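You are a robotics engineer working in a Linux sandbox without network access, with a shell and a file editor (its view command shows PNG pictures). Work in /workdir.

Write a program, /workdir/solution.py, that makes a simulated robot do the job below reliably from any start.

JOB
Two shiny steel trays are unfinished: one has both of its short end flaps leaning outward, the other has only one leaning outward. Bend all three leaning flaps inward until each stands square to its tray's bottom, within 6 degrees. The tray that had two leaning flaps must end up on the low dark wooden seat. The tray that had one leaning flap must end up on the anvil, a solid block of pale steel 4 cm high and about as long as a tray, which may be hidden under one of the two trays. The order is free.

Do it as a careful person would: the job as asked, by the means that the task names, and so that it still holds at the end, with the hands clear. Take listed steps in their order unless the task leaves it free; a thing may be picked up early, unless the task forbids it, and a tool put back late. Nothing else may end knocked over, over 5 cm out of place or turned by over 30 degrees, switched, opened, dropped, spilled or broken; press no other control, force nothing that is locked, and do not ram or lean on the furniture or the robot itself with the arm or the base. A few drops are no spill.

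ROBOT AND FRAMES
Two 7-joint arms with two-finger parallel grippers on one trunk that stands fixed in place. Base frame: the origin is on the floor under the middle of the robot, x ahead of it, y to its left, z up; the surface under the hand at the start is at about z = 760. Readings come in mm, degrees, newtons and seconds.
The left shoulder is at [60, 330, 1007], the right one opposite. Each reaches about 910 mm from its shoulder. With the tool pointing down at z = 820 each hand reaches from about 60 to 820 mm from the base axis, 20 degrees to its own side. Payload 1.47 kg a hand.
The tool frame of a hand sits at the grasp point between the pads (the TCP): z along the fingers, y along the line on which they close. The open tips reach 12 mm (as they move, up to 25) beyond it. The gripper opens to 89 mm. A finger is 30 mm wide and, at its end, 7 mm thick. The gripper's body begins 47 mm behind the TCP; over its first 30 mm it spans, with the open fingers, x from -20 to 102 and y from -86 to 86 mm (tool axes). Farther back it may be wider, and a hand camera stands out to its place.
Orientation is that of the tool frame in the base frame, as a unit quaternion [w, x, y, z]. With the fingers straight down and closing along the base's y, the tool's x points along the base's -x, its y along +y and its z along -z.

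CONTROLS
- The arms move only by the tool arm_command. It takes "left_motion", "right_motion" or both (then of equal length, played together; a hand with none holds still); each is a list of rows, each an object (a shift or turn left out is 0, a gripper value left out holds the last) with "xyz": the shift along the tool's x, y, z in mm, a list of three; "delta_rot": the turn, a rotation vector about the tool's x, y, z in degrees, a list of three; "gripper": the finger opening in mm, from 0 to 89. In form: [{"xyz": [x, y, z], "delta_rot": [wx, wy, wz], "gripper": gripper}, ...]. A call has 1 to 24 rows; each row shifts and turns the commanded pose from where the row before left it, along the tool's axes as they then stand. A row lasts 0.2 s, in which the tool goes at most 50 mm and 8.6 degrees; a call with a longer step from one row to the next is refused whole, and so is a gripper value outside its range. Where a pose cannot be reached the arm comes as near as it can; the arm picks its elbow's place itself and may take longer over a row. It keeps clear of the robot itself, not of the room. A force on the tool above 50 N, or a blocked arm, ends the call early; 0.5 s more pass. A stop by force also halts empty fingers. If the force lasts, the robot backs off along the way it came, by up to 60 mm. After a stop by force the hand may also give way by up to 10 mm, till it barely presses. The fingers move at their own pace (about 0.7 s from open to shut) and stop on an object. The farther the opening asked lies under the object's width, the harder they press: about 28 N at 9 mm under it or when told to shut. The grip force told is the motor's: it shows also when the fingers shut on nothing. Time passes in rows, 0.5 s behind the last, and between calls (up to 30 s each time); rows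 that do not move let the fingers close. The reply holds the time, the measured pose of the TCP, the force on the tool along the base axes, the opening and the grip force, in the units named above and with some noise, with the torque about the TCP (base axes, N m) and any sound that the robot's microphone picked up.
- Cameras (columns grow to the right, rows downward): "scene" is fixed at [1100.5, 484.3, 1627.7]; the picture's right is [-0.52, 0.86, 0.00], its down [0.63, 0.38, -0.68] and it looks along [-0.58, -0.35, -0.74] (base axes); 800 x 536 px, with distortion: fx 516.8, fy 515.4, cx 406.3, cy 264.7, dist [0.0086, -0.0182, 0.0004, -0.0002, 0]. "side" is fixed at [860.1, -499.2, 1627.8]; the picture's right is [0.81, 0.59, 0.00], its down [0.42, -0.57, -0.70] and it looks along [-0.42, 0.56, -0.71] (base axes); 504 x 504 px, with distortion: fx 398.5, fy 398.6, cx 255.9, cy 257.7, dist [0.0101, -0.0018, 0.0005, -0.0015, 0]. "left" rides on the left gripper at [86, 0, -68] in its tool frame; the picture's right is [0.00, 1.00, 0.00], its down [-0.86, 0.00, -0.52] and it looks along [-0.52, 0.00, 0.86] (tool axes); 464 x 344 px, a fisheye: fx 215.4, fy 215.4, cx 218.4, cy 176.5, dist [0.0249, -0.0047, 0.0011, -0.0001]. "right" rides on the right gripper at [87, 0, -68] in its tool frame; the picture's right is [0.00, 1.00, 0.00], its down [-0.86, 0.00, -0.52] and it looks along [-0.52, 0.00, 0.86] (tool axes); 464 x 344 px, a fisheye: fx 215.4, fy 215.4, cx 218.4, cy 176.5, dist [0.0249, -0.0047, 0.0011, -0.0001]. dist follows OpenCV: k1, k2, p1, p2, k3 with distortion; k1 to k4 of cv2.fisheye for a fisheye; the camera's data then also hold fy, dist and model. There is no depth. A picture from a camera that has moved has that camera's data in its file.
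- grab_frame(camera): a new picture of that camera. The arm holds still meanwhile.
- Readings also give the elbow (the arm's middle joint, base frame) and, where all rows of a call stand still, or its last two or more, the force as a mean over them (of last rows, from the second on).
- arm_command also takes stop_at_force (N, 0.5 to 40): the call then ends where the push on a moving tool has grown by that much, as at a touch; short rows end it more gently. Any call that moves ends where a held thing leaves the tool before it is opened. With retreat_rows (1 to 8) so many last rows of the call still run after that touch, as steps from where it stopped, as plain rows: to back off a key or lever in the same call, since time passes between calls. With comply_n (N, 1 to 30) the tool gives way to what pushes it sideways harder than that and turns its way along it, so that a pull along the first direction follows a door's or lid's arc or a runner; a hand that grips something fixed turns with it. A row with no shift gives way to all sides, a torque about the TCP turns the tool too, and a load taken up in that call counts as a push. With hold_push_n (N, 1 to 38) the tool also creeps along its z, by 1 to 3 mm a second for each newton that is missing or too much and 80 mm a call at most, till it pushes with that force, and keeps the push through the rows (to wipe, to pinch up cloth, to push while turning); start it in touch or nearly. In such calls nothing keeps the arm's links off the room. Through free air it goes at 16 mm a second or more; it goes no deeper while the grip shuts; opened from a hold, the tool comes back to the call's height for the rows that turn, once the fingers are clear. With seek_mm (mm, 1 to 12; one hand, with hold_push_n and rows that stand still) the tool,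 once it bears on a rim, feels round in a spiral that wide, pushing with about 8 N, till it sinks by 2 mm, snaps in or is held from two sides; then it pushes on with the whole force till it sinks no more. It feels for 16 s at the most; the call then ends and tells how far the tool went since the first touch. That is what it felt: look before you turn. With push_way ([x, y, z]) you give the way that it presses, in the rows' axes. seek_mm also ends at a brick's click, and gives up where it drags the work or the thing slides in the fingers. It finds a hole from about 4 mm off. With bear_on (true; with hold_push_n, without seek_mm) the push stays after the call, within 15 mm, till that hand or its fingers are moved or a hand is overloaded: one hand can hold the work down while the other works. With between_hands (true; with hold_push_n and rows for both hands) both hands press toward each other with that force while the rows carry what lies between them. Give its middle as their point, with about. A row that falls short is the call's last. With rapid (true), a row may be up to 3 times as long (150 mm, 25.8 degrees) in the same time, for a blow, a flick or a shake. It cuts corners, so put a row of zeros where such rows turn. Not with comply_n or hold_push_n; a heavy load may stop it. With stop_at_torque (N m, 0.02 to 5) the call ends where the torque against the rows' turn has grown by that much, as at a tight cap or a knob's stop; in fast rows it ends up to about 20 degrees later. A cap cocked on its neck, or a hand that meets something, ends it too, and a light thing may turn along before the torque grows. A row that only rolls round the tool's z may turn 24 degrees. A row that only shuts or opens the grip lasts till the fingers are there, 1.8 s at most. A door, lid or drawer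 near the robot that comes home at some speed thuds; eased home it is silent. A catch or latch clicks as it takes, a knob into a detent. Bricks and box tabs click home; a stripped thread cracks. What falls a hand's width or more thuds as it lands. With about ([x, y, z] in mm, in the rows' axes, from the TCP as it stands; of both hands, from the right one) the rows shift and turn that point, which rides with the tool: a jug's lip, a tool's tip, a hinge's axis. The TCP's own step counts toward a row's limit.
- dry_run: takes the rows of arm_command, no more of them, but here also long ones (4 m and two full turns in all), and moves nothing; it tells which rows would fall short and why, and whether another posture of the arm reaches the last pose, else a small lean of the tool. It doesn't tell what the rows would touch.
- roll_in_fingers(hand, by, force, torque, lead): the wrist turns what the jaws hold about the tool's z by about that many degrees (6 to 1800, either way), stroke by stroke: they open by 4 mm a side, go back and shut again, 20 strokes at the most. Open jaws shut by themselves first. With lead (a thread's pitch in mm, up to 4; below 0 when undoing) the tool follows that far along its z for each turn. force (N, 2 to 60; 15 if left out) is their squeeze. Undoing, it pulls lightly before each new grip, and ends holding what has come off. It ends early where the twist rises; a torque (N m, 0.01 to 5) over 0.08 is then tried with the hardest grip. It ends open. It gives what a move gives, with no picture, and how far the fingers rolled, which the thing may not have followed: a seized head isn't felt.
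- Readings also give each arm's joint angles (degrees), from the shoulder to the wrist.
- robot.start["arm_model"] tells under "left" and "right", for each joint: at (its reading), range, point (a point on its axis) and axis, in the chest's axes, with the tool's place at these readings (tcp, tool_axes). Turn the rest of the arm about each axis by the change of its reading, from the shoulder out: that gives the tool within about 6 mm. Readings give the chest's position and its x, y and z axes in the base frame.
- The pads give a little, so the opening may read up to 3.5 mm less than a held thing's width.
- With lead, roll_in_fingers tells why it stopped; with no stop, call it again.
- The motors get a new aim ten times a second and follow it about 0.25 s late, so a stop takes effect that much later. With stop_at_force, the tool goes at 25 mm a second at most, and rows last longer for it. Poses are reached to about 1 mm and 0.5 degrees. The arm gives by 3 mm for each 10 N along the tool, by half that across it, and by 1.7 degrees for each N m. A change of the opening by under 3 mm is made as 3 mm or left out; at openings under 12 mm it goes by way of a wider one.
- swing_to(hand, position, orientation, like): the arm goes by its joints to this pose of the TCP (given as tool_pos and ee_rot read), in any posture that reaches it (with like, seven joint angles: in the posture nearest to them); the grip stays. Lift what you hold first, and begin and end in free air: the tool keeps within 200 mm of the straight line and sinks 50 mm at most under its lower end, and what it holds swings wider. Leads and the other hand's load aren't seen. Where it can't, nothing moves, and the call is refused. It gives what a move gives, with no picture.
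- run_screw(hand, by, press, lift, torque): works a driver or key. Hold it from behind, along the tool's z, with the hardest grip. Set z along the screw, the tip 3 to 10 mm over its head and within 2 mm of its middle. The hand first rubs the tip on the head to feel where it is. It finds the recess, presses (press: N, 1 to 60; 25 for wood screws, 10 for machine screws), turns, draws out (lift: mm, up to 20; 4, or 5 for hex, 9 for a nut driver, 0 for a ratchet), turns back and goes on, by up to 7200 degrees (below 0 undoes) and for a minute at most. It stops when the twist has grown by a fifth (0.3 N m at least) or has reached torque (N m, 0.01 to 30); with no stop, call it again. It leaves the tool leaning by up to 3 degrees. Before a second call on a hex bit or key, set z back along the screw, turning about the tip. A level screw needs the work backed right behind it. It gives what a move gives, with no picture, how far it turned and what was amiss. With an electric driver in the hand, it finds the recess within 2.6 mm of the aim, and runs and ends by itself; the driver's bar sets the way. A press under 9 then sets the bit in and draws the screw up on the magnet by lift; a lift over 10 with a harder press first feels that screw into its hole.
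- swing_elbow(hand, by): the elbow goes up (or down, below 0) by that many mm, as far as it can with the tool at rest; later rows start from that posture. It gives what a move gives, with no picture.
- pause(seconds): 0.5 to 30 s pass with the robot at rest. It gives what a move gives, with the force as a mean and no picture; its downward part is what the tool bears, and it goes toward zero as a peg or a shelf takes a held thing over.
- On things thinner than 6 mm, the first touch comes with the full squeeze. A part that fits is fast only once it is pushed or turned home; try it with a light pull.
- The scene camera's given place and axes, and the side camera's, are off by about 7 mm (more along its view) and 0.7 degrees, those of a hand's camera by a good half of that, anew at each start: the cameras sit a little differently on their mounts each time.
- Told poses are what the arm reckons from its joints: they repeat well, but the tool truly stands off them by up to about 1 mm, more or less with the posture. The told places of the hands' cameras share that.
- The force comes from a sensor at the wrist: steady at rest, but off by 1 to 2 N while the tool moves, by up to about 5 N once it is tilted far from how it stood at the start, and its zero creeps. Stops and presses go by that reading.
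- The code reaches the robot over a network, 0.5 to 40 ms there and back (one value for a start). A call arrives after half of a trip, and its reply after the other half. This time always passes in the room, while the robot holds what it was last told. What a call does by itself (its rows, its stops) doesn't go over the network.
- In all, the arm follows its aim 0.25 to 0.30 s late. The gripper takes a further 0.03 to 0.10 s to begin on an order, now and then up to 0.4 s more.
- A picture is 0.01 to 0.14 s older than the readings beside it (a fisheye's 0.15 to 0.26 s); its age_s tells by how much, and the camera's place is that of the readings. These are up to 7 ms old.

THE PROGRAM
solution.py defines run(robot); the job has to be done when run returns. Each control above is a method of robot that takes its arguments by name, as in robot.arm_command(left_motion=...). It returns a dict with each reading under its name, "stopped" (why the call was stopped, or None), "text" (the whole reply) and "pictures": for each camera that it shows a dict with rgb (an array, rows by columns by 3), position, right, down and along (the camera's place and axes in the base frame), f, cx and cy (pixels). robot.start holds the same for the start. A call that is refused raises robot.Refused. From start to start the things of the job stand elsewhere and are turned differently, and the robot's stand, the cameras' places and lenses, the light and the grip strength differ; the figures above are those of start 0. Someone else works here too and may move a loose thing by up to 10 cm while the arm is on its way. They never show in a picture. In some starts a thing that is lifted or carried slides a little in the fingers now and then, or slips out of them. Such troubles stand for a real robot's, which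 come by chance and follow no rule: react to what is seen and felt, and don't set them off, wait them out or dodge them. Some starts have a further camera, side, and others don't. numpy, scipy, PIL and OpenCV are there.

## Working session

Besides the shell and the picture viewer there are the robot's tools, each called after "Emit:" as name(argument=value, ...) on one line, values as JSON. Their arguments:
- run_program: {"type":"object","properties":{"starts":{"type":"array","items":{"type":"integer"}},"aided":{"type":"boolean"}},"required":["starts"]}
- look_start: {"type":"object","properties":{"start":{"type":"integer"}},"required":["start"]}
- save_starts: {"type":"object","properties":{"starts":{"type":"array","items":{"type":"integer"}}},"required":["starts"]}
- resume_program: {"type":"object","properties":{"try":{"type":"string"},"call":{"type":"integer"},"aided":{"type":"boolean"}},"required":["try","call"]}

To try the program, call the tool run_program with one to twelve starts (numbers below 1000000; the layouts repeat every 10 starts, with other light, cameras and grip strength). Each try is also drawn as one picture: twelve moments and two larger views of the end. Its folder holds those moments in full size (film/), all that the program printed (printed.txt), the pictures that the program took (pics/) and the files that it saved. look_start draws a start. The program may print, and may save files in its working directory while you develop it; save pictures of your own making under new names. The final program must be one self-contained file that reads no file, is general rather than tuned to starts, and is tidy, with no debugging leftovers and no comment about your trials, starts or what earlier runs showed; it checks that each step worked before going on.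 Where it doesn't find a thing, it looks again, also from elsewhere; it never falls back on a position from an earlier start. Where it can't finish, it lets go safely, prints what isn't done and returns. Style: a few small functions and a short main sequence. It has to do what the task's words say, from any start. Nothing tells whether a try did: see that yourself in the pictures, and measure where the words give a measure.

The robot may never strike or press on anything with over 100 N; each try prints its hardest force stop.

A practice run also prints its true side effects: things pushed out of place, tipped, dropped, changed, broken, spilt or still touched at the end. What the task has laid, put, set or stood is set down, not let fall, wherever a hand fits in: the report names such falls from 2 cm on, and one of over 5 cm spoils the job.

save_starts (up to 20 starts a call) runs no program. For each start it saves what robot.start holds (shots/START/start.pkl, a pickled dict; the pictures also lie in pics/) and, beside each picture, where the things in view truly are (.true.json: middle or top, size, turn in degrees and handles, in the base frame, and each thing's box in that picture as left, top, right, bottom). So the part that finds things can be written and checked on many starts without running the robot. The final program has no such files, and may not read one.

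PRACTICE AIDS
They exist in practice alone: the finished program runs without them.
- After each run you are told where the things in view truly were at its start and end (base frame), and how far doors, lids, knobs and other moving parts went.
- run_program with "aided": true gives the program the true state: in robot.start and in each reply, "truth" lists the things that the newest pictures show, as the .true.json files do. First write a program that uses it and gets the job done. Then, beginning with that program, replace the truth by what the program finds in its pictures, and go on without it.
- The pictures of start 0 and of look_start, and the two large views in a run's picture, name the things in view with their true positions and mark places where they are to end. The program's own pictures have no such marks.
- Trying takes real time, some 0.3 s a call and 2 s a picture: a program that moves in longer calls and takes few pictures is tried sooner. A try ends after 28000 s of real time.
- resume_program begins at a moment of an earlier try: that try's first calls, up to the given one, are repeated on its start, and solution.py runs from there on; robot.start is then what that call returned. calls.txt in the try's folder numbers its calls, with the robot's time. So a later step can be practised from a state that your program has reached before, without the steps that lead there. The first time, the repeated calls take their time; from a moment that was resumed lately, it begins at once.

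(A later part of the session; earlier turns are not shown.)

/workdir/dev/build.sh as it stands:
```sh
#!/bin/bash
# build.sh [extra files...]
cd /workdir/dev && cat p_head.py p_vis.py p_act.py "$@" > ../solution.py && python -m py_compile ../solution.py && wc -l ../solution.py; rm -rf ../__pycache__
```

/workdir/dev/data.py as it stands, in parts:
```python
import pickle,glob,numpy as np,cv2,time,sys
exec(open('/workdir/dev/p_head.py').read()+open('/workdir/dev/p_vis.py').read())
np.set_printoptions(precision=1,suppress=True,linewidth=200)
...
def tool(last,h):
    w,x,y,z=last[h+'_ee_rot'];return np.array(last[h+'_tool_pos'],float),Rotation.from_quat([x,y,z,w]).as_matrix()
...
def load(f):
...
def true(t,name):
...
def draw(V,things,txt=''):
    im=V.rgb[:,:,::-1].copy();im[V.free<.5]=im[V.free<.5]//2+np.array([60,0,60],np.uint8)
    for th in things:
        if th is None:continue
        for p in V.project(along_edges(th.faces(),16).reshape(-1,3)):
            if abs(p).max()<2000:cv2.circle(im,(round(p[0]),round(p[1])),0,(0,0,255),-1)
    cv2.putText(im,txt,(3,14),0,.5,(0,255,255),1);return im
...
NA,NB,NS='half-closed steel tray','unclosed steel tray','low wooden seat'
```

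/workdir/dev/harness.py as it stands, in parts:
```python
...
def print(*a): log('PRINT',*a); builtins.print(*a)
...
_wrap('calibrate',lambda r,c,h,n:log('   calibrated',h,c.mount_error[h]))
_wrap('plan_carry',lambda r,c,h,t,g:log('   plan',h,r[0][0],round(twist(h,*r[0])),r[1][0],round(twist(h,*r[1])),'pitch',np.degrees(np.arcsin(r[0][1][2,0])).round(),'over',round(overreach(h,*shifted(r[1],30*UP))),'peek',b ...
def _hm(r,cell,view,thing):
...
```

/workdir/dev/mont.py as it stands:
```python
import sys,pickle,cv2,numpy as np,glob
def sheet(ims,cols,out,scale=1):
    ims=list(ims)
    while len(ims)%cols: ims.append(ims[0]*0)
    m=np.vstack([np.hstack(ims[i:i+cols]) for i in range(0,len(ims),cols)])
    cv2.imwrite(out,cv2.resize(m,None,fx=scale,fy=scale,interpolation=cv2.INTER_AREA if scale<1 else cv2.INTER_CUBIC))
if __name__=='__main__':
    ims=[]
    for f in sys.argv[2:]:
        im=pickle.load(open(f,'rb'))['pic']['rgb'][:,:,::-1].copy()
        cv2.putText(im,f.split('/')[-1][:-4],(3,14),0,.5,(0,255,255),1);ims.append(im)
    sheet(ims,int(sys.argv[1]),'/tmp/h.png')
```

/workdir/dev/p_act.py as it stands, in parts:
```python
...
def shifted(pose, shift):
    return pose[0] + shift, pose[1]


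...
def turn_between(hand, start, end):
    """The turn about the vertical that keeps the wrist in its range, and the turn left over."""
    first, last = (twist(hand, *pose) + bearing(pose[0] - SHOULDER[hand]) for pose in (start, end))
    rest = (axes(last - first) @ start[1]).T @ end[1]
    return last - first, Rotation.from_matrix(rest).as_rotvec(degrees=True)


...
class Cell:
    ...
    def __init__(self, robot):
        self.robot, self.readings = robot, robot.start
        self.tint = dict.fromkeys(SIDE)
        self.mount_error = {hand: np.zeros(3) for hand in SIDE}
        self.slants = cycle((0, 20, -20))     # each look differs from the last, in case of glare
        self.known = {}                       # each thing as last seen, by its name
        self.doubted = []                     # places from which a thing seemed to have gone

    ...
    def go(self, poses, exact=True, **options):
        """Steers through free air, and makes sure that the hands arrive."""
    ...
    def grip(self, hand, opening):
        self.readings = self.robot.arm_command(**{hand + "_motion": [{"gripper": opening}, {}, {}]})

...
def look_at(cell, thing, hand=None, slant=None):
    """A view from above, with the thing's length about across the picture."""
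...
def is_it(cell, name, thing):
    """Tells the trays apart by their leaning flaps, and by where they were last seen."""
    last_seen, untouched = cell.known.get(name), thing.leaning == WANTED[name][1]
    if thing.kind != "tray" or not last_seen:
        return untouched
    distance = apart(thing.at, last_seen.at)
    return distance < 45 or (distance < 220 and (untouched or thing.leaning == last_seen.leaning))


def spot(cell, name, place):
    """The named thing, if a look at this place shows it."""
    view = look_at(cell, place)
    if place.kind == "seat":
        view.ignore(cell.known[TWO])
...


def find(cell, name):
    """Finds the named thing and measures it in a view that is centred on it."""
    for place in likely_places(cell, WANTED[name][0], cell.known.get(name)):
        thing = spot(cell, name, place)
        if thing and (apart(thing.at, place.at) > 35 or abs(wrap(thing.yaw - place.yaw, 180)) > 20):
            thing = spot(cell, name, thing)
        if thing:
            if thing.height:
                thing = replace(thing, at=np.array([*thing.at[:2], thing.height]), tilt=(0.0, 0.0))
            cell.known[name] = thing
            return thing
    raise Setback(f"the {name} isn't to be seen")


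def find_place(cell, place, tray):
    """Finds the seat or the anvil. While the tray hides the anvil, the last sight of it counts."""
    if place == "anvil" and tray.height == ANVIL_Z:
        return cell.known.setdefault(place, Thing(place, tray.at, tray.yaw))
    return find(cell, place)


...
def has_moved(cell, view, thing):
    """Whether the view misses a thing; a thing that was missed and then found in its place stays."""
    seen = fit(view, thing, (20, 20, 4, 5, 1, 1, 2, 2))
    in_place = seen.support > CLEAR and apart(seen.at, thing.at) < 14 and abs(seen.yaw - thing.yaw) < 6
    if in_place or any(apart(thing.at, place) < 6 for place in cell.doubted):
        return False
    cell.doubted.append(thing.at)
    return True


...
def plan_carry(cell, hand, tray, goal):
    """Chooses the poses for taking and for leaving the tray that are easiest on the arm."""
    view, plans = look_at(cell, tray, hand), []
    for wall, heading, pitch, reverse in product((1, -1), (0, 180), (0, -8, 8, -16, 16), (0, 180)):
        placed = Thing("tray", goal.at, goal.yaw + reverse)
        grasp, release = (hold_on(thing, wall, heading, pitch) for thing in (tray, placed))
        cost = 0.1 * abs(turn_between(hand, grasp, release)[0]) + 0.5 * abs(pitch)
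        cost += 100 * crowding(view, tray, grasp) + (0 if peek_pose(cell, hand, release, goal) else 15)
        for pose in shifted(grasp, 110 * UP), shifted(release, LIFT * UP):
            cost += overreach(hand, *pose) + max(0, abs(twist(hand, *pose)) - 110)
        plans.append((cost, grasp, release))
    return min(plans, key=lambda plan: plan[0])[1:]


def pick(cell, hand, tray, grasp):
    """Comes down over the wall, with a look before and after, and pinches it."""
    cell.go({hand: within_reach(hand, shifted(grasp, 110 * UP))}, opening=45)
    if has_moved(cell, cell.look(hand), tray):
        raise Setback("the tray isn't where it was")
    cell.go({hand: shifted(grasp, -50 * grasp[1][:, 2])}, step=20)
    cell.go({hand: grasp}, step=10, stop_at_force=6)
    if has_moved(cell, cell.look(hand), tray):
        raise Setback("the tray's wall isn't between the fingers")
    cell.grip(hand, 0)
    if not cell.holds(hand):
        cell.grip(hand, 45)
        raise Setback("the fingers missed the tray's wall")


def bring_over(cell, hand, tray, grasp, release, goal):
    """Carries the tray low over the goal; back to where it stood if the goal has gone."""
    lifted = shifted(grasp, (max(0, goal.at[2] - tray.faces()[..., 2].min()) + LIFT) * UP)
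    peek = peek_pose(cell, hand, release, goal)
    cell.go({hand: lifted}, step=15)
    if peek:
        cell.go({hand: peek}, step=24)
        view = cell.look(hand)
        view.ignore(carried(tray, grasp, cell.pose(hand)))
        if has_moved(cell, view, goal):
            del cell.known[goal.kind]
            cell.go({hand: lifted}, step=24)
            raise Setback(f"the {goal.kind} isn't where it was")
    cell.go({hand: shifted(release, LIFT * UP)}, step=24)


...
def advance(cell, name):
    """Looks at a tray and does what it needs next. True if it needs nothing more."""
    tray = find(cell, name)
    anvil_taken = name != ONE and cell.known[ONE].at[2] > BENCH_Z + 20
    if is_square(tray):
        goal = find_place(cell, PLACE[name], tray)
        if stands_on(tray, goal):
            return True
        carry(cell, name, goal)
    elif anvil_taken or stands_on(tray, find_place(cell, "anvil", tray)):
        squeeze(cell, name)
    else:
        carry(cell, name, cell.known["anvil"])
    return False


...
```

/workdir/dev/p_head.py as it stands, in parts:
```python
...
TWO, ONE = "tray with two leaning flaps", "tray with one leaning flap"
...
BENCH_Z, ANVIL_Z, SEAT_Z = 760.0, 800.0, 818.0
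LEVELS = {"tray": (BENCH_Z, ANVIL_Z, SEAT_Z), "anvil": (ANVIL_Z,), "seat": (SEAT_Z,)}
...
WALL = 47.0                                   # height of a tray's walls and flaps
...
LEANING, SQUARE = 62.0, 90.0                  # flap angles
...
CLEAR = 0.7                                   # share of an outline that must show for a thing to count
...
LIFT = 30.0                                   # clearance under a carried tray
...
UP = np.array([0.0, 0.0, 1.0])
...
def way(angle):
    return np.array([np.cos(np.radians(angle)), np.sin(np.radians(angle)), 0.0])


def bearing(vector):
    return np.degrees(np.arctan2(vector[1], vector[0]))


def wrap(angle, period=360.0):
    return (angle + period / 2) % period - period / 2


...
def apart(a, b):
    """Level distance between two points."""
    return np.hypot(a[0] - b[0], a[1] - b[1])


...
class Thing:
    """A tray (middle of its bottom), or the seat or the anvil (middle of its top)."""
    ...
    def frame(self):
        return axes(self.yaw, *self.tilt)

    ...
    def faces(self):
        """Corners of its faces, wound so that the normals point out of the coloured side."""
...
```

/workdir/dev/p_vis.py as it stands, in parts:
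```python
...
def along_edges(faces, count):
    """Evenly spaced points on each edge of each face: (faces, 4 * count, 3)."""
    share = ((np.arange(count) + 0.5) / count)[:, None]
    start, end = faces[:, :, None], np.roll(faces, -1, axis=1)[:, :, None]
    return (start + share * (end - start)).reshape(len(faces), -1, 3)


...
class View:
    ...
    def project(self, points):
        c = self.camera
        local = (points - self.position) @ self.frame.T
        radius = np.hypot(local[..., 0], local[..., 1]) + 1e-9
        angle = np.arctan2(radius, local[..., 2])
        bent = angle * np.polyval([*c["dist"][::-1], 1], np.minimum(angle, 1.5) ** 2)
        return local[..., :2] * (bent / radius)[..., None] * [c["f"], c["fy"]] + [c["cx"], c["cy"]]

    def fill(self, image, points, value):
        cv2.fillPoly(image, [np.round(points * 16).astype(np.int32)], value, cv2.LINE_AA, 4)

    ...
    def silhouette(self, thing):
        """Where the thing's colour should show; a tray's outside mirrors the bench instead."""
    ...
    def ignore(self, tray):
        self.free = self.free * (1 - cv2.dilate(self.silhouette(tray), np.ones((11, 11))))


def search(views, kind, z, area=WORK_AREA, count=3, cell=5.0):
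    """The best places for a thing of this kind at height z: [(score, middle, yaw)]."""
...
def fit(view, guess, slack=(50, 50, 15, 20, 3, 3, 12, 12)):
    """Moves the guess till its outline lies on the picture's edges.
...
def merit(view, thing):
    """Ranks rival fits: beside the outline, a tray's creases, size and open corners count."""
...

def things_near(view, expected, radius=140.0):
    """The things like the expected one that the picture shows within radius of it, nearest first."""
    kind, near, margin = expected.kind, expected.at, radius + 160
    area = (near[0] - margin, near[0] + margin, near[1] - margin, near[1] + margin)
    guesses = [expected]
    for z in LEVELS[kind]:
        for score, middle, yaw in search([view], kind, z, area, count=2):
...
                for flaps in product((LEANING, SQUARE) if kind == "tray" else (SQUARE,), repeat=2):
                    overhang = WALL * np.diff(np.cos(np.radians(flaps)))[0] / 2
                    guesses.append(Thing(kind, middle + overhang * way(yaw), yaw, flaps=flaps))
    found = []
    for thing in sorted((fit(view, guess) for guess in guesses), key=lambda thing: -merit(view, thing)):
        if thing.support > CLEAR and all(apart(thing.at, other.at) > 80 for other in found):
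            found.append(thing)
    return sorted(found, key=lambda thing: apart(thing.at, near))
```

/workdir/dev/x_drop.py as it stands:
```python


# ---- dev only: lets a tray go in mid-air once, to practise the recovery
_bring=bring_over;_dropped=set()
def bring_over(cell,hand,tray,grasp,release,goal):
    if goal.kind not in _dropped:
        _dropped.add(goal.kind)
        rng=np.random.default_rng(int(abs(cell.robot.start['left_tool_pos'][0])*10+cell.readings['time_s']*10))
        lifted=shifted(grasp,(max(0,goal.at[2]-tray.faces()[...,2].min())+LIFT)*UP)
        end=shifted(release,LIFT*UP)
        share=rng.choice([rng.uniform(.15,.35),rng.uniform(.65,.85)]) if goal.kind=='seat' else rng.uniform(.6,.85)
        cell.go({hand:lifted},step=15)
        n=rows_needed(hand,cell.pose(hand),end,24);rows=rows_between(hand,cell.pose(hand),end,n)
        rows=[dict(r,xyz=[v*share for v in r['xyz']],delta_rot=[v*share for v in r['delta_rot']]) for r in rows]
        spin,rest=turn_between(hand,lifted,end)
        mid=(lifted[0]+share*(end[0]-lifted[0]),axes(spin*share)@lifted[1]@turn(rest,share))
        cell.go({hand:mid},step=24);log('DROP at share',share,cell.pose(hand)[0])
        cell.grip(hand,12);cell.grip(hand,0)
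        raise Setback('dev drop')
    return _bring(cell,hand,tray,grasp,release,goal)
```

View /tmp/h.png

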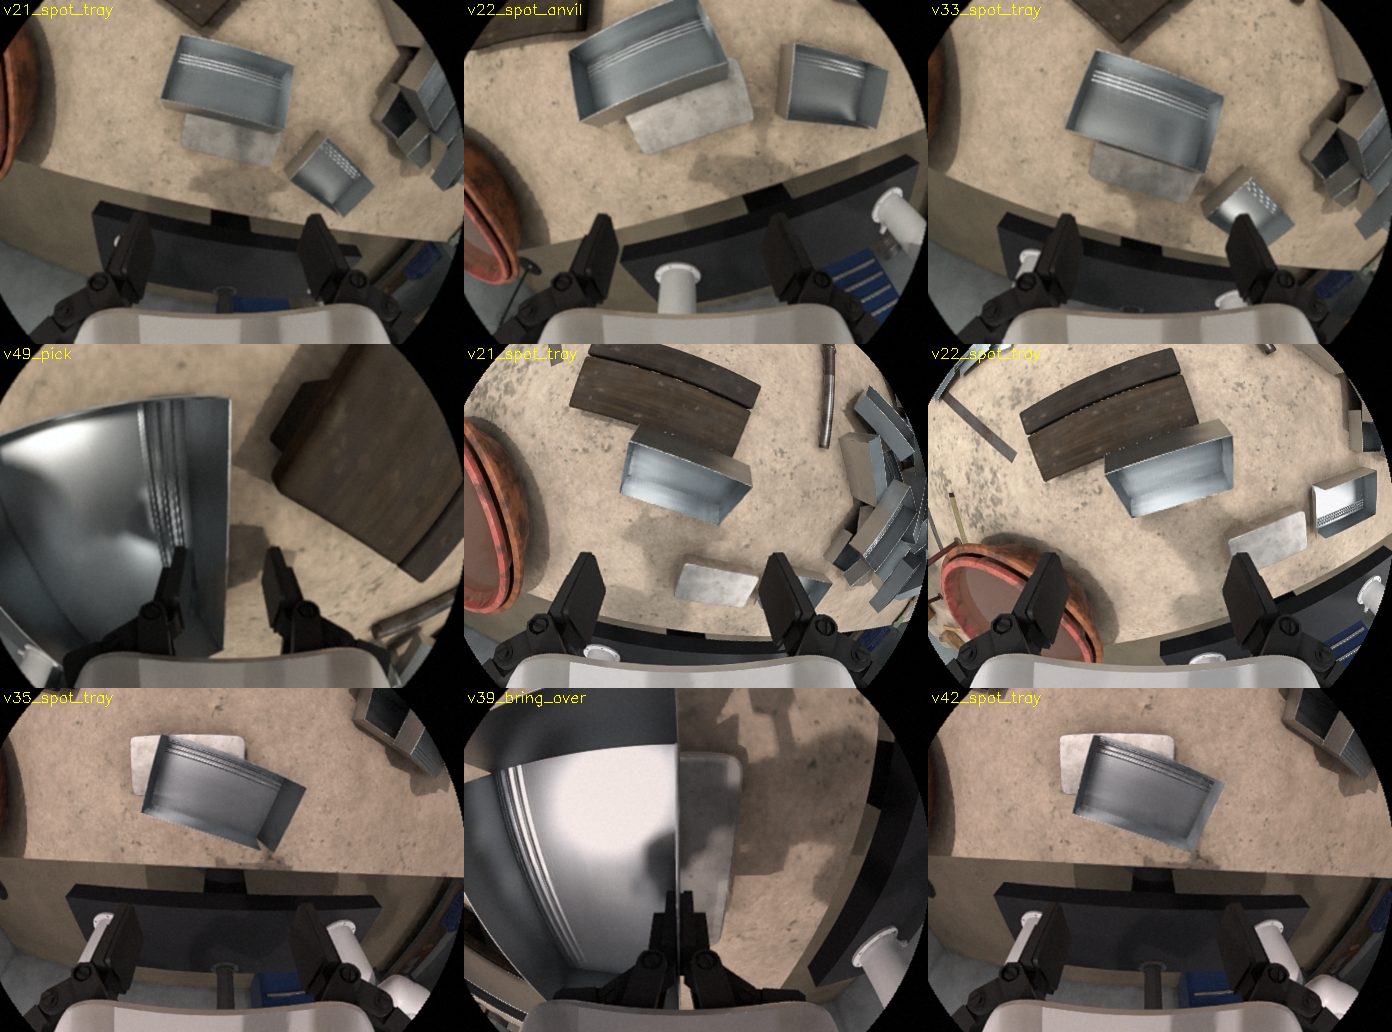

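```bash
cd /workdir/dev; python - <<'E'
def sub(path, old, new):
    s=open(path).read(); assert s.count(old)==1,(old,s.count(old)); open(path,'w').write(s.replace(old,new))
s=open('p_vis.py').read()
i=s.index('def things_near(')
s=s[:i]+'''def propped_up(tray):
    """The ways in which a fallen tray, its rim over the same spot, may lie with one side raised."""
    for tilt in ((0, 28), (0, -28), (18, 0), (-18, 0)):
        tilted = replace(tray, tilt=tilt)
        shift = -WALL * tilted.frame[:, 2]
        shift[2] = BENCH_Z - tilted.faces()[..., 2].min()
        yield replace(tilted, at=tray.at + shift)


def things_near(view, expected, radius=140.0):
    """The things like the expected one that the picture shows within radius of it, nearest first."""
    kind, near, margin = expected.kind, expected.at, radius + 160
    area = (near[0] - margin, near[0] + margin, near[1] - margin, near[1] + margin)
    guesses = [expected]
    for z in LEVELS[kind]:
        for score, middle, yaw in search([view], kind, z, area, count=2):
            if score > 0.33 and apart(middle, near) < radius:
                for flaps in product((LEANING, SQUARE) if kind == "tray" else (SQUARE,), repeat=2):
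                    overhang = WALL * np.diff(np.cos(np.radians(flaps)))[0] / 2
                    guesses.append(Thing(kind, middle + overhang * way(yaw), yaw, flaps=flaps))
    fits, found = [fit(view, guess) for guess in guesses], []
    if kind == "tray" and not any(thing.support > 0.9 and thing.height for thing in fits):
        tilted = [tray for guess in guesses if guess.height == BENCH_Z for tray in propped_up(guess)]
        fits += [fit(view, guess, (50, 50, 8, 20, 12, 12, 2, 2)) for guess in tilted]
    for thing in sorted(fits, key=lambda thing: -merit(view, thing)):
        if thing.support > CLEAR and all(apart(thing.at, other.at) > 80 for other in found):
            found.append(thing)
    return sorted(found, key=lambda thing: apart(thing.at, near))
'''
open('p_vis.py','w').write(s)
sub('p_vis.py','''        self.free = self.free * (1 - cv2.dilate(self.silhouette(tray), np.ones((11, 11))))
''','''        hidden = np.zeros(self.free.shape, np.uint8)
        outline = self.project(along_edges(tray.faces(), 16).reshape(-1, 3))
        self.fill(hidden, cv2.convexHull(outline.astype(np.float32)), 1)
        self.free = self.free * (1 - cv2.dilate(hidden, np.ones((11, 11))))
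''')
E
cat > t8.py <<'E'
from data import *
ims=[]
for f in sorted(glob.glob('/workdir/runs/010_start*/v*_spot_tray.pkl')):
    V,t=load(f);tp=V.position+280*(V.frame[2]*.95+V.frame[1]*-.32)
    for a in t:
        if a['name'] in(NA,NB) and a.get('tilt',0)>4 and apart(a['centre'],tp)<80:
            t0=time.time();r=things_near(V,Thing('tray',np.array([*tp[:2],800.]),0.));dt=time.time()-t0
            if r:
                th=r[0];print(f[18:],a['tilt'],th.at-a['centre'],round(wrap(th.yaw-a['yaw'],180),1),np.array(th.tilt),np.array(th.flaps),round(th.support,2),'low',th.faces()[...,2].min().round(),f'{dt:.1f}s')
            else:print(f[18:],a['tilt'],None)
            ims.append(draw(V,r,f[18:]))
sheet(ims[::max(1,len(ims)//12)][:12],4,'/tmp/h.png',.8)
E
python t8.py
```

```text
start41/v127_spot_tray.pkl 24 [1.2 0.1 3.3] -1.2 [-1.6 23. ] [90.3 90.3] 0.96 low 762.0 0.7s
start41/v21_spot_tray.pkl 30 [ 1.1 -1.7  0.5] -0.8 [ 0.7 28.5] [89.9 89.8] 0.93 low 761.0 0.7s
start41/v33_spot_tray.pkl 30 [ 3.1 -1.3 -3. ] -0.5 [ 1.3 24.3] [89.3 89.3] 0.94 low 760.0 0.8s
start41/v37_spot_tray.pkl 30 [ 1.7 -1.3 -0.1] -0.8 [ 0.8 27.2] [89.8 89.8] 0.95 low 762.0 0.8s
start41/v41_spot_tray.pkl 30 [ 2.  -1.2  0.2] -0.6 [ 0.7 27.5] [89.9 89.8] 0.95 low 762.0 0.8s
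start41/v50_spot_tray.pkl 26 [ 2.  -0.2  0.8] -0.9 [-0.2 23.5] [90. 90.] 0.97 low 764.0 0.8s
start44/v34_spot_tray.pkl 20 [-2.9  0.6 -5. ] 0.5 [-18.9   1.1] [89.8 61.9] 0.98 low 757.0 1.2s
start44/v47_spot_tray.pkl 20 [-2.3  0.9 -1.9] 0.5 [-20.3   0.4] [89.7 61.8] 0.98 low 759.0 1.2s
start44/v60_spot_tray.pkl 20 [-2.8  1.8 -2.5] 0.6 [-18.8   0.1] [89.9 61.8] 0.99 low 760.0 1.3s
start44/v75_spot_tray.pkl 20 [-2.4  0.8 -2.8] 0.5 [-19.9   0.3] [89.8 61.9] 0.98 low 758.0 1.3s
start44/v88_spot_tray.pkl 20 [-2.8  1.5 -2.9] 0.6 [-18.8  -0. ] [89.9 61.9] 0.96 low 760.0 1.3s
start48/v102_spot_tray.pkl 34 [-0.9  0.3 -2.9] -0.8 [  0.6 -32.7] [89.8 89.8] 1.0 low 757.0 0.8s
start48/v103_spot_tray.pkl 34 [-0.7  0.1 -2.1] -0.8 [  0.6 -32.6] [89.7 89.7] 1.0 low 758.0 0.8s
start48/v107_spot_tray.pkl 34 [-0.2  0.5 -0.9] -0.6 [  0.6 -33.3] [89.8 89.7] 0.98 low 759.0 0.8s
start48/v114_spot_tray.pkl 34 [-0.2  0.3 -1.3] -0.6 [  0.9 -33. ] [89.8 89.8] 1.0 low 758.0 0.8s
start48/v115_spot_tray.pkl 34 [-0.7  0.1 -2.3] -0.8 [  0.6 -32.8] [89.8 89.7] 1.0 low 758.0 0.8s
start48/v116_spot_tray.pkl 34 [-0.6  0.2 -2.5] -0.7 [  0.5 -32.9] [89.7 89.8] 0.99 low 758.0 0.8s
start48/v120_spot_tray.pkl 34 [0.2 0.5 0.5] -0.8 [ -0.2 -33. ] [89.6 89.6] 1.0 low 761.0 0.7s
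start48/v127_spot_tray.pkl 34 [0.1 0.6 0.9] -0.7 [  0.6 -33.2] [89.6 89.6] 1.0 low 761.0 0.8s
start48/v128_spot_tray.pkl 34 [-0.   0.4 -1.5] -0.8 [  0.4 -33. ] [89.7 89.7] 1.0 low 759.0 0.8s
start48/v129_spot_tray.pkl 34 [-0.3 -0.2 -1.8] -0.8 [  0.5 -32.8] [89.7 89.7] 1.0 low 759.0 0.8s
start48/v133_spot_tray.pkl 34 [0.2 0.5 0.9] -0.8 [  0.6 -33.4] [89.6 89.6] 0.99 low 761.0 0.8s
start48/v141_spot_tray.pkl 34 [-0.5  0.1 -1. ] -0.6 [  0.7 -33.2] [89.7 89.7] 1.0 low 759.0 0.9s
start48/v142_spot_tray.pkl 34 [-0.7  0.1 -2.4] -0.8 [  0.8 -32.8] [89.7 89.7] 1.0 low 758.0 0.8s
start48/v143_spot_tray.pkl 34 [-0.7  0.1 -2.4] -0.7 [  0.4 -32.9] [89.7 89.7] 1.0 low 758.0 0.7s
start48/v147_spot_tray.pkl 34 [0.  0.4 0.5] -0.8 [ -0.2 -33. ] [89.6 89.6] 0.99 low 761.0 0.7s
start48/v154_spot_tray.pkl 34 [0.1 0.4 0.8] -0.7 [  0.5 -33.3] [89.6 89.6] 1.0 low 761.0 0.8s
start48/v155_spot_tray.pkl 34 [-0.3  0.2 -1.3] -0.8 [  0.3 -32.8] [89.6 89.6] 0.99 low 759.0 0.8s
start48/v156_spot_tray.pkl 34 [-0.4  0.1 -1.9] -0.7 [  0.7 -32.7] [89.7 89.7] 1.0 low 758.0 0.8s
start48/v160_spot_tray.pkl 34 [0.1 0.8 0.7] -0.7 [  0.7 -33.3] [89.6 89.6] 0.99 low 760.0 0.8s
start48/v167_spot_tray.pkl 34 [-0.4  0.2 -1.1] -0.7 [  0.2 -33.1] [89.6 89.8] 0.98 low 760.0 0.8s
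start48/v168_spot_tray.pkl 34 [-0.7  0.3 -3.1] -0.9 [  0.4 -32.6] [89.8 89.8] 1.0 low 758.0 1.0s
start48/v169_spot_tray.pkl 34 [-0.7 -0.1 -2.4] -0.8 [  0.5 -32.7] [89.8 89.7] 1.0 low 758.0 0.8s
start48/v173_spot_tray.pkl 34 [0.3 0.4 0.9] -0.6 [  0.8 -33.4] [89.6 89.6] 0.99 low 760.0 0.8s
start48/v180_spot_tray.pkl 34 [0.1 0.3 0.2] -0.6 [  0.7 -33.2] [89.7 89.6] 1.0 low 760.0 0.9s
start48/v21_spot_tray.pkl 34 [-0.6  0.6 -2.9] -0.7 [  0.5 -33. ] [89.8 89.8] 1.0 low 757.0 0.8s
start48/v22_spot_tray.pkl 34 [-0.6  0.5 -2.3] -0.7 [  0.4 -32.7] [89.7 89.7] 1.0 low 758.0 0.8s
start48/v26_spot_tray.pkl 34 [-0.3  0.5 -1. ] -0.6 [  0.4 -33.3] [89.7 89.7] 0.99 low 759.0 0.8s
start48/v34_spot_tray.pkl 34 [-0.3  0.8 -0.8] -0.6 [  0.3 -33.2] [89.8 89.7] 0.99 low 760.0 0.8s
start48/v35_spot_tray.pkl 34 [-0.4  0.5 -2.5] -0.7 [  0.3 -33. ] [89.8 89.7] 1.0 low 758.0 0.8s
start48/v36_spot_tray.pkl 34 [-0.7  0.6 -2.9] -0.8 [  0.4 -32.8] [89.8 89.8] 1.0 low 758.0 0.8s
start48/v40_spot_tray.pkl 34 [-0.2  0.7 -0.8] -0.8 [  0.6 -33.2] [89.8 89.8] 0.98 low 759.0 0.7s
start48/v47_spot_tray.pkl 34 [-0.4  0.8 -0.8] -0.6 [  0.4 -33.3] [89.7 89.7] 0.99 low 759.0 0.8s
start48/v48_spot_tray.pkl 34 [-0.7  0.5 -2.8] -0.7 [  0.3 -32.9] [89.8 89.8] 1.0 low 758.0 0.8s
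start48/v49_spot_tray.pkl 34 [-0.3  0.3 -2.5] -0.7 [  0.4 -32.9] [89.8 89.8] 1.0 low 758.0 0.8s
start48/v53_spot_tray.pkl 34 [ 0.   0.4 -0.9] -0.5 [  0.7 -33.3] [89.7 89.8] 0.99 low 759.0 0.8s
start48/v61_spot_tray.pkl 34 [-0.2  0.6 -0.6] -0.6 [  0.3 -33.3] [89.8 89.7] 0.99 low 760.0 0.8s
start48/v62_spot_tray.pkl 34 [-0.6  0.6 -2.4] -0.6 [  0.2 -32.9] [89.7 89.7] 1.0 low 758.0 0.8s
start48/v63_spot_tray.pkl 34 [-0.6  0.3 -2.9] -0.7 [  0.4 -32.7] [89.8 89.8] 1.0 low 758.0 0.8s
start48/v67_spot_tray.pkl 34 [-0.3  0.7 -0.7] -0.7 [  0.5 -33.3] [89.7 89.7] 0.99 low 759.0 0.8s
start48/v74_spot_tray.pkl 34 [-0.1  0.5 -0.6] -0.7 [  0.3 -33.3] [89.7 89.8] 0.98 low 760.0 0.8s
start48/v75_spot_tray.pkl 34 [-0.5  0.4 -3. ] -0.7 [  0.2 -32.8] [89.8 89.8] 1.0 low 758.0 0.8s
start48/v76_spot_tray.pkl 34 [-0.4  0.  -2.2] -0.8 [  0.5 -32.8] [89.7 89.7] 1.0 low 758.0 0.9s
start48/v80_spot_tray.pkl 34 [-0.1  0.3 -0.9] -0.6 [  0.5 -33.3] [89.7 89.7] 0.98 low 759.0 0.9s
start48/v88_spot_tray.pkl 34 [-0.1  0.6 -0.4] -0.7 [  0.6 -33.2] [89.7 89.7] 0.99 low 760.0 0.8s
```

View /tmp/h.png

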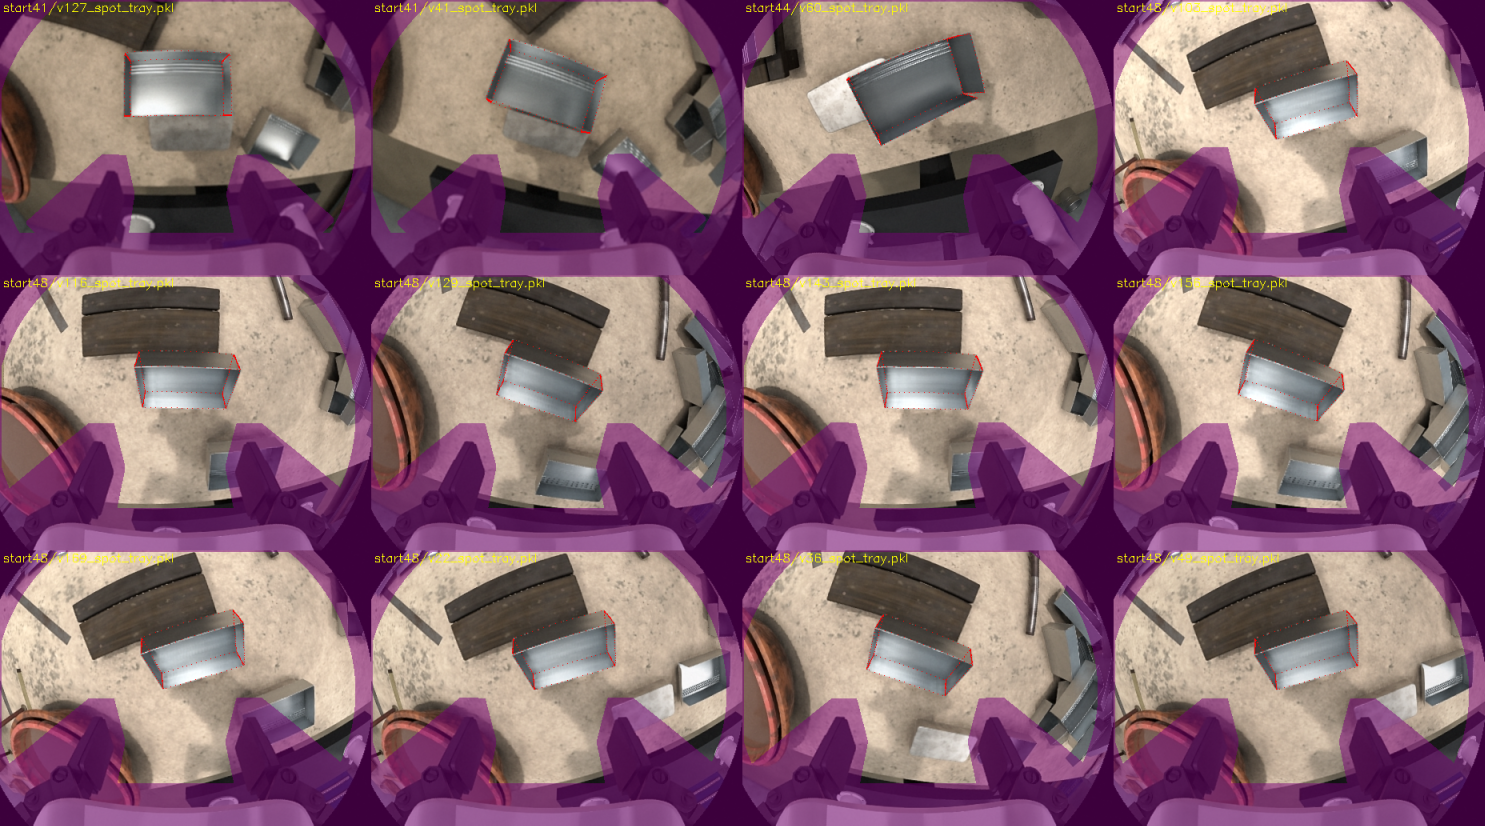

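```bash
cd /workdir/dev; cat > t9.py <<'E'
from data import *
import collections
n=0;S=[]
for f in sorted(glob.glob('/workdir/runs/0[01][0-9]_start*/v*_spot_tray.pkl')+glob.glob('/workdir/runs/00[67]_start*/v*_find.pkl')):
    if '010_start48' in f or '010_start41' in f and int(f.split('/v')[1].split('_')[0])>20:continue
    V,t=load(f);tp=V.position+280*(V.frame[2]*.95+V.frame[1]*-.32)
    r=things_near(V,Thing('tray',np.array([*tp[:2],800.]),0.));n+=1
    if r:S.append(r[0].support)
    for th in r:
        if not th.height:print(f[14:],th.at,np.array(th.tilt),np.array(th.flaps),round(th.support,2),'first' if th is r[0] else '')
print(n,len(S),np.percentile(S,[0,2,5,10,50])*100)
E
cat > t10.py <<'E'
from data import *
# confirm checks: support in place against displaced
R={}
for f in sorted(glob.glob('/workdir/runs/0[01][0-9]_start*/v*_bring_over.pkl')+glob.glob('/workdir/runs/0[01][0-9]_start*/v*_pick.pkl')+glob.glob('/workdir/runs/0[01][0-9]_start*/v*_squeeze.pkl')):
    v=pickle.load(open(f,'rb'))
    if 'known' not in v or ('010_' in f and int(f.split('/v')[1].split('_')[0])>20):continue
    V,t=load(f);kn=[Thing(**k) for k in v['known']];p,F=tool(v['last'],v['cam'])
    if 'bring' in f:
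        c=[k for k in kn if k.kind!='tray']
        if not c:continue
        T=min(c,key=lambda k:apart(k.at,p));s=np.sign((T.at-p)@F[:,1]);
        y=F[:,1]*s
        tr=Thing('tray',p-30*UP+55*y,bearing(y)+90,flaps=(62,62) if T.kind=='anvil' else (90,90));V.ignore(tr);key=T.kind
    else:
        T=min([k for k in kn if k.kind=='tray'],key=lambda k:apart(k.at,p));key='sq' if 'squeeze' in f else 'hover' if p[2]-T.at[2]>80 else 'bottom'
    def sup(G):
        g=fit(V,G,(20,20,4,5,1,1,2,2));return g.support if apart(g.at,G.at)<14 and abs(g.yaw-G.yaw)<6 else 0
    d=R.setdefault(key,([],[]));d[0].append(sup(T));d[1].extend(sup(replace(T,at=T.at+r*way(T.yaw+a))) for a,r in zip(range(0,360,45),(30,60,30,60,60,30,60,30)))
for k,(a,b) in R.items():
    a,b=np.sort(a),np.array(b);print(k,len(a),'in place lowest',a[:6]*100,'displaced passing .7/.6/.5/.4:',[round((b>x).mean(),3) for x in(.7,.6,.5,.4)])
E
(timeout 560 python t9.py > /tmp/t9.txt 2>&1 &) ; timeout 500 python t10.py; sleep 100; cat /tmp/t9.txt
```

```text
sq 42 in place lowest [80.8 81.3 82.1 86.5 87.1 87.2] displaced passing .7/.6/.5/.4: [np.float64(0.0), np.float64(0.0), np.float64(0.03), np.float64(0.068)]
hover 55 in place lowest [82.6 91.5 92.8 93.1 94.  94.2] displaced passing .7/.6/.5/.4: [np.float64(0.036), np.float64(0.093), np.float64(0.111), np.float64(0.155)]
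bottom 55 in place lowest [56.7 58.3 81.5 83.6 88.3 88.4] displaced passing .7/.6/.5/.4: [np.float64(0.15), np.float64(0.189), np.float64(0.202), np.float64(0.248)]
seat 10 in place lowest [81.7 87.5 93.7 95.7 96.2 96.6] displaced passing .7/.6/.5/.4: [np.float64(0.112), np.float64(0.212), np.float64(0.238), np.float64(0.238)]
anvil 10 in place lowest [71.3 84.7 84.9 85.  85.8 86.5] displaced passing .7/.6/.5/.4: [np.float64(0.0), np.float64(0.038), np.float64(0.075), np.float64(0.15)]
010_start44/v34_spot_tray.pkl [524.1 -58.4 787. ] [-18.9   1.1] [89.8 61.9] 0.98 first
010_start44/v47_spot_tray.pkl [524.7 -58.1 790.1] [-20.3   0.4] [89.7 61.8] 0.98 first
010_start44/v60_spot_tray.pkl [524.2 -57.2 789.5] [-18.8   0.1] [89.9 61.8] 0.99 first
010_start44/v75_spot_tray.pkl [524.6 -58.2 789.2] [-19.9   0.3] [89.8 61.9] 0.98 first
010_start44/v88_spot_tray.pkl [524.2 -57.5 789.1] [-18.8  -0. ] [89.9 61.9] 0.96 first
280 252 [85.8 90.  91.  93.6 98.5]
```

```bash
cd /workdir/dev; python - <<'E'
def sub(path, old, new):
    s=open(path).read(); assert s.count(old)==1,(old,s.count(old)); open(path,'w').write(s.replace(old,new))
sub('p_act.py','''def spot(cell, name, place):
    """The named thing, if a look at this place shows it."""
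    view = look_at(cell, place)
    if place.kind == "seat":
        view.ignore(cell.known[TWO])
    return next((thing for thing in things_near(view, place) if is_it(cell, name, thing)), None)
''','''def spot(cell, name, place):
    """The named thing, if a look at this place shows it."""
    view = look_at(cell, place)
    if place.kind != "tray":
        view.ignore(cell.known[TWO])
        view.ignore(cell.known[ONE])
    thing = next((thing for thing in things_near(view, place) if is_it(cell, name, thing)), None)
    if thing and thing.height:
        return replace(thing, at=np.array([*thing.at[:2], thing.height]), tilt=(0.0, 0.0))
    return thing
''')
sub('p_act.py','''        if thing:
            if thing.height:
                thing = replace(thing, at=np.array([*thing.at[:2], thing.height]), tilt=(0.0, 0.0))
            cell.known[name] = thing
''','''        if thing:
            cell.known[name] = thing
''')
sub('p_act.py','''    """Finds the seat or the anvil. While the tray hides the anvil, the last sight of it counts."""
    if place == "anvil" and tray.height == ANVIL_Z:
        return cell.known.setdefault(place, Thing(place, tray.at, tray.yaw))
    return find(cell, place)
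''','''    """Finds the seat or the anvil. While the tray lies on it and hides it, the last sight counts."""
    if place == "anvil" and tray.height == ANVIL_Z:
        cell.known.setdefault(place, Thing(place, tray.at, tray.yaw))
    last_seen = cell.known.get(place)
    if not last_seen or tray.height == BENCH_Z or apart(tray.at, last_seen.at) > 150:
        return find(cell, place)
    cell.known[place] = spot(cell, place, last_seen) or last_seen
    return cell.known[place]
''')
sub('p_act.py','''            del cell.known[goal.kind]
''','')
sub('p_act.py','''    if in_place or any(apart(thing.at, place) < 6 for place in cell.doubted):
        return False
    cell.doubted.append(thing.at)
''','''    if in_place or any(other.kind == thing.kind and apart(other.at, thing.at) < 6 for other in cell.doubted):
        return False
    cell.doubted.append(thing)
''')
sub('p_act.py','# places from which a thing seemed to have gone','# things that seemed to have gone from where they were')
sub('p_act.py','''(0, 180), (0, -8, 8, -16, 16), (0, 180)):''','''(0, 180), (0, -8, 8, 16), (0, 180)):''')
sub('p_act.py','''        cost = 0.1 * abs(turn_between(hand, grasp, release)[0]) + 0.5 * abs(pitch)
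''','''        cost = 0.1 * abs(turn_between(hand, grasp, release)[0]) + 0.5 * abs(pitch) - grasp[0][2]
''')
sub('p_act.py','''    """Chooses the poses for taking and for leaving the tray that are easiest on the arm."""''','''    """Chooses poses for taking and leaving the tray: easy on the arm, and on the higher wall if it tilts."""''')
sub('p_act.py','''    anvil_taken = name != ONE and cell.known[ONE].at[2] > BENCH_Z + 20
''','''    anvil_taken = name != ONE and cell.known[ONE].height == ANVIL_Z
''')
sub('p_act.py','''    if thing.kind != "tray" or not last_seen:
        return untouched
''','''    if thing.kind != "tray" or not last_seen:
        return untouched and thing.height is not None
''')
E
grep -h "   plan" ../runs/0*/log.txt | sed 's/.*pitch//' | sort | uniq -c
cat > t11.py <<'E'
from data import *
n=0
for f in sorted(glob.glob('/workdir/runs/0[01][0-9]_start*/v*_spot_tray.pkl')+glob.glob('/workdir/runs/00[67]_start*/v*_find.pkl')+glob.glob('/workdir/runs/010_start4[14]/v*_spot_anvil.pkl')):
    if '010_start48' in f:continue
    v=pickle.load(open(f,'rb'));V,t=load(f);tp=V.position+280*(V.frame[2]*.95+V.frame[1]*-.32)
    if apart(tp,(500,100))>130:continue
    if 'anvil' in f and n%4:n+=1;continue
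    r=things_near(V,Thing('tray',np.array([*tp[:2],800.]),0.))
    if not r or r[0].at[2]<775:continue
    n+=1
    for x in r:V.ignore(x)
    for k in v.get('known',[]):
        if k['kind']=='tray' and apart(k['at'],r[0].at)>120:V.ignore(Thing(**k))
    G=true(t,'anvil block') if t else Thing('anvil',r[0].at,r[0].yaw)
    if G is None:G=Thing('anvil',r[0].at,r[0].yaw)
    a=things_near(V,G)
    if a or apart(G.at,r[0].at)>20:print(f[14:],'off',round(apart(G.at,r[0].at)),[(x.at-G.at,round(wrap(x.yaw-G.yaw,180)),round(x.support,2)) for x in a])
print(n)
E
timeout 570 python t11.py
```

```text
      1  -0.0 over 0 peek True
      4  -1.0 over 0 peek True
     25  0.0 over 0 peek True
      1  0.0 over 0.0 crowd 0.0
      1  0.0 over 0.0 crowd 0.002
      1  0.0 over 0.0 crowd 0.005
      1  0.0 over 0.0 crowd 0.01
      1  0.0 over 0.0 crowd 0.017
      2  0.0 over 0.0 crowd 0.024
      1  0.0 over 0.0 crowd 0.025
      1  0.0 over 0.0 crowd 0.041
      1  0.0 over 0.0 crowd 0.042
      1  0.0 over 0.0 crowd 0.054
      1  0.0 over 0.0 crowd 0.069
      1  0.0 over 0.0 crowd 0.072
      1  0.0 over 17 peek False
      1  0.0 over 18 peek False
      1  0.0 over 44.33732607711556 crowd 0.038
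      1  0.0 over 44.45748663623817 crowd 0.039
      1  0.0 over 44.481761427266974 crowd 0.043
      1  0.0 over 44.48354885093681 crowd 0.048
      1  0.0 over 44.496377171234485 crowd 0.039
      1  0.0 over 44.51307892042951 crowd 0.039
      1  0.0 over 44.550848749595275 crowd 0.045
      1  0.0 over 44.56104387414314 crowd 0.04
      1  0.0 over 44.61754917323094 crowd 0.057
      1  0.0 over 44.62667919567889 crowd 0.047
      1  0.0 over 44.70290234242407 crowd 0.042
      4  16.0 over 0 peek True
      2  16.0 over 0.0 crowd 0.0
      1  16.0 over 0.0 crowd 0.019
      6  8.0 over 0 peek True
      1  8.0 over 0.0 crowd 0.0
      1  8.0 over 0.0 crowd 0.002
      1  8.0 over 3 peek True
010_start40/v35_spot_tray.pkl off 57 [(array([-1. , -0.2, -0.6]), 0, 0.89)]
010_start40/v40_spot_tray.pkl off 58 [(array([-0.7,  0.1, -0.6]), 0, 0.89)]
010_start40/v42_spot_tray.pkl off 62 [(array([-1.1, -0.2, -0.7]), 0, 0.89)]
010_start41/v104_spot_anvil.pkl off 92 [(array([ 1.8, -0.9, -0.6]), 0, 0.97)]
010_start41/v114_spot_anvil.pkl off 93 [(array([ 2. , -0.9, -0.7]), 0, 0.92)]
010_start41/v123_spot_anvil.pkl off 92 [(array([ 1.9, -0.8, -0.7]), 0, 0.97)]
010_start41/v127_spot_tray.pkl off 94 [(array([ 1.4, -0.8, -0.5]), -1, 0.99)]
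010_start41/v21_spot_tray.pkl off 76 [(array([ 2.1, -1.2, -0.4]), 0, 0.97)]
010_start41/v26_spot_anvil.pkl off 76 [(array([ 2. , -0.8, -0.8]), 0, 0.97)]
010_start41/v33_spot_tray.pkl off 78 [(array([ 0.9, -1.5, -0.3]), -1, 0.97)]
010_start41/v37_spot_tray.pkl off 77 [(array([ 1. , -1.4, -0.2]), -1, 0.96)]
010_start41/v41_spot_tray.pkl off 77 [(array([ 1.1, -1.5, -0.1]), -1, 0.98)]
010_start41/v46_spot_anvil.pkl off 76 [(array([ 1.9, -0.9, -0.7]), 0, 0.97)]
010_start41/v50_spot_tray.pkl off 87 [(array([ 1. , -0.9, -0.5]), -1, 0.98)]
010_start41/v60_spot_anvil.pkl off 91 [(array([ 1.8, -0.7, -0.6]), 0, 0.96)]
010_start41/v69_spot_anvil.pkl off 93 [(array([ 1.9, -0.9, -0.5]), 0, 0.93)]
010_start41/v80_spot_anvil.pkl off 92 [(array([ 2.1, -0.9, -0.7]), 0, 0.96)]
010_start41/v90_spot_anvil.pkl off 93 [(array([ 2.2, -0.9, -0.6]), 0, 0.92)]
010_start41/v99_spot_anvil.pkl off 92 [(array([ 2.1, -0.9, -0.7]), 0, 0.97)]
010_start44/v36_spot_anvil.pkl off 109 [(array([-0.1,  1. , -1.4]), 0, 0.96)]
010_start44/v48_spot_anvil.pkl off 108 [(array([-0.1,  1.5, -1.4]), 0, 0.97)]
010_start44/v62_spot_anvil.pkl off 109 [(array([-0.1,  0.4, -1.5]), 0, 0.96)]
010_start44/v76_spot_anvil.pkl off 108 [(array([-0.1,  0.9, -1.4]), 0, 0.96)]
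010_start44/v87_spot_anvil.pkl off 109 [(array([-0. ,  0.9, -1.6]), 0, 0.95)]
196
```

```bash
cd /workdir/dev; python - <<'E'
def sub(path, old, new):
    s=open(path).read(); assert s.count(old)==1,(old,s.count(old)); open(path,'w').write(s.replace(old,new))
sub('p_act.py','''where they were
''','''where they were
        self.tried = []                       # points at which the fingers have gone for a wall
''')
sub('p_act.py','''        for pose in shifted(grasp, 110 * UP), shifted(release, LIFT * UP):
''','''        cost += 40 * sum(apart(grasp[0], point) < 25 for point in cell.tried)
        for pose in shifted(grasp, 110 * UP), shifted(release, LIFT * UP):
''')
sub('p_act.py','''    cell.go({hand: shifted(grasp, -50 * grasp[1][:, 2])}, step=20)
''','''    cell.tried.append(grasp[0])
    cell.go({hand: shifted(grasp, -50 * grasp[1][:, 2])}, step=20)
''')
sub('x_drop.py','cell.grip(hand,12);cell.grip(hand,0)','cell.grip(hand,40)')
sub('x_drop.py',"rng.uniform(.6,.85)","rng.uniform(.5,.8)")
sub('harness.py',"""'pitch',np.degrees(np.arcsin(r[0][1][2,0])).round(),""","""'pitch',np.degrees(np.arcsin(r[0][1][2,0])).round(),'roll',np.degrees(np.arcsin(r[0][1][2,1])).round(),""")
E
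./build.sh harness.py x_drop.py
```

```text
845 ../solution.py
```

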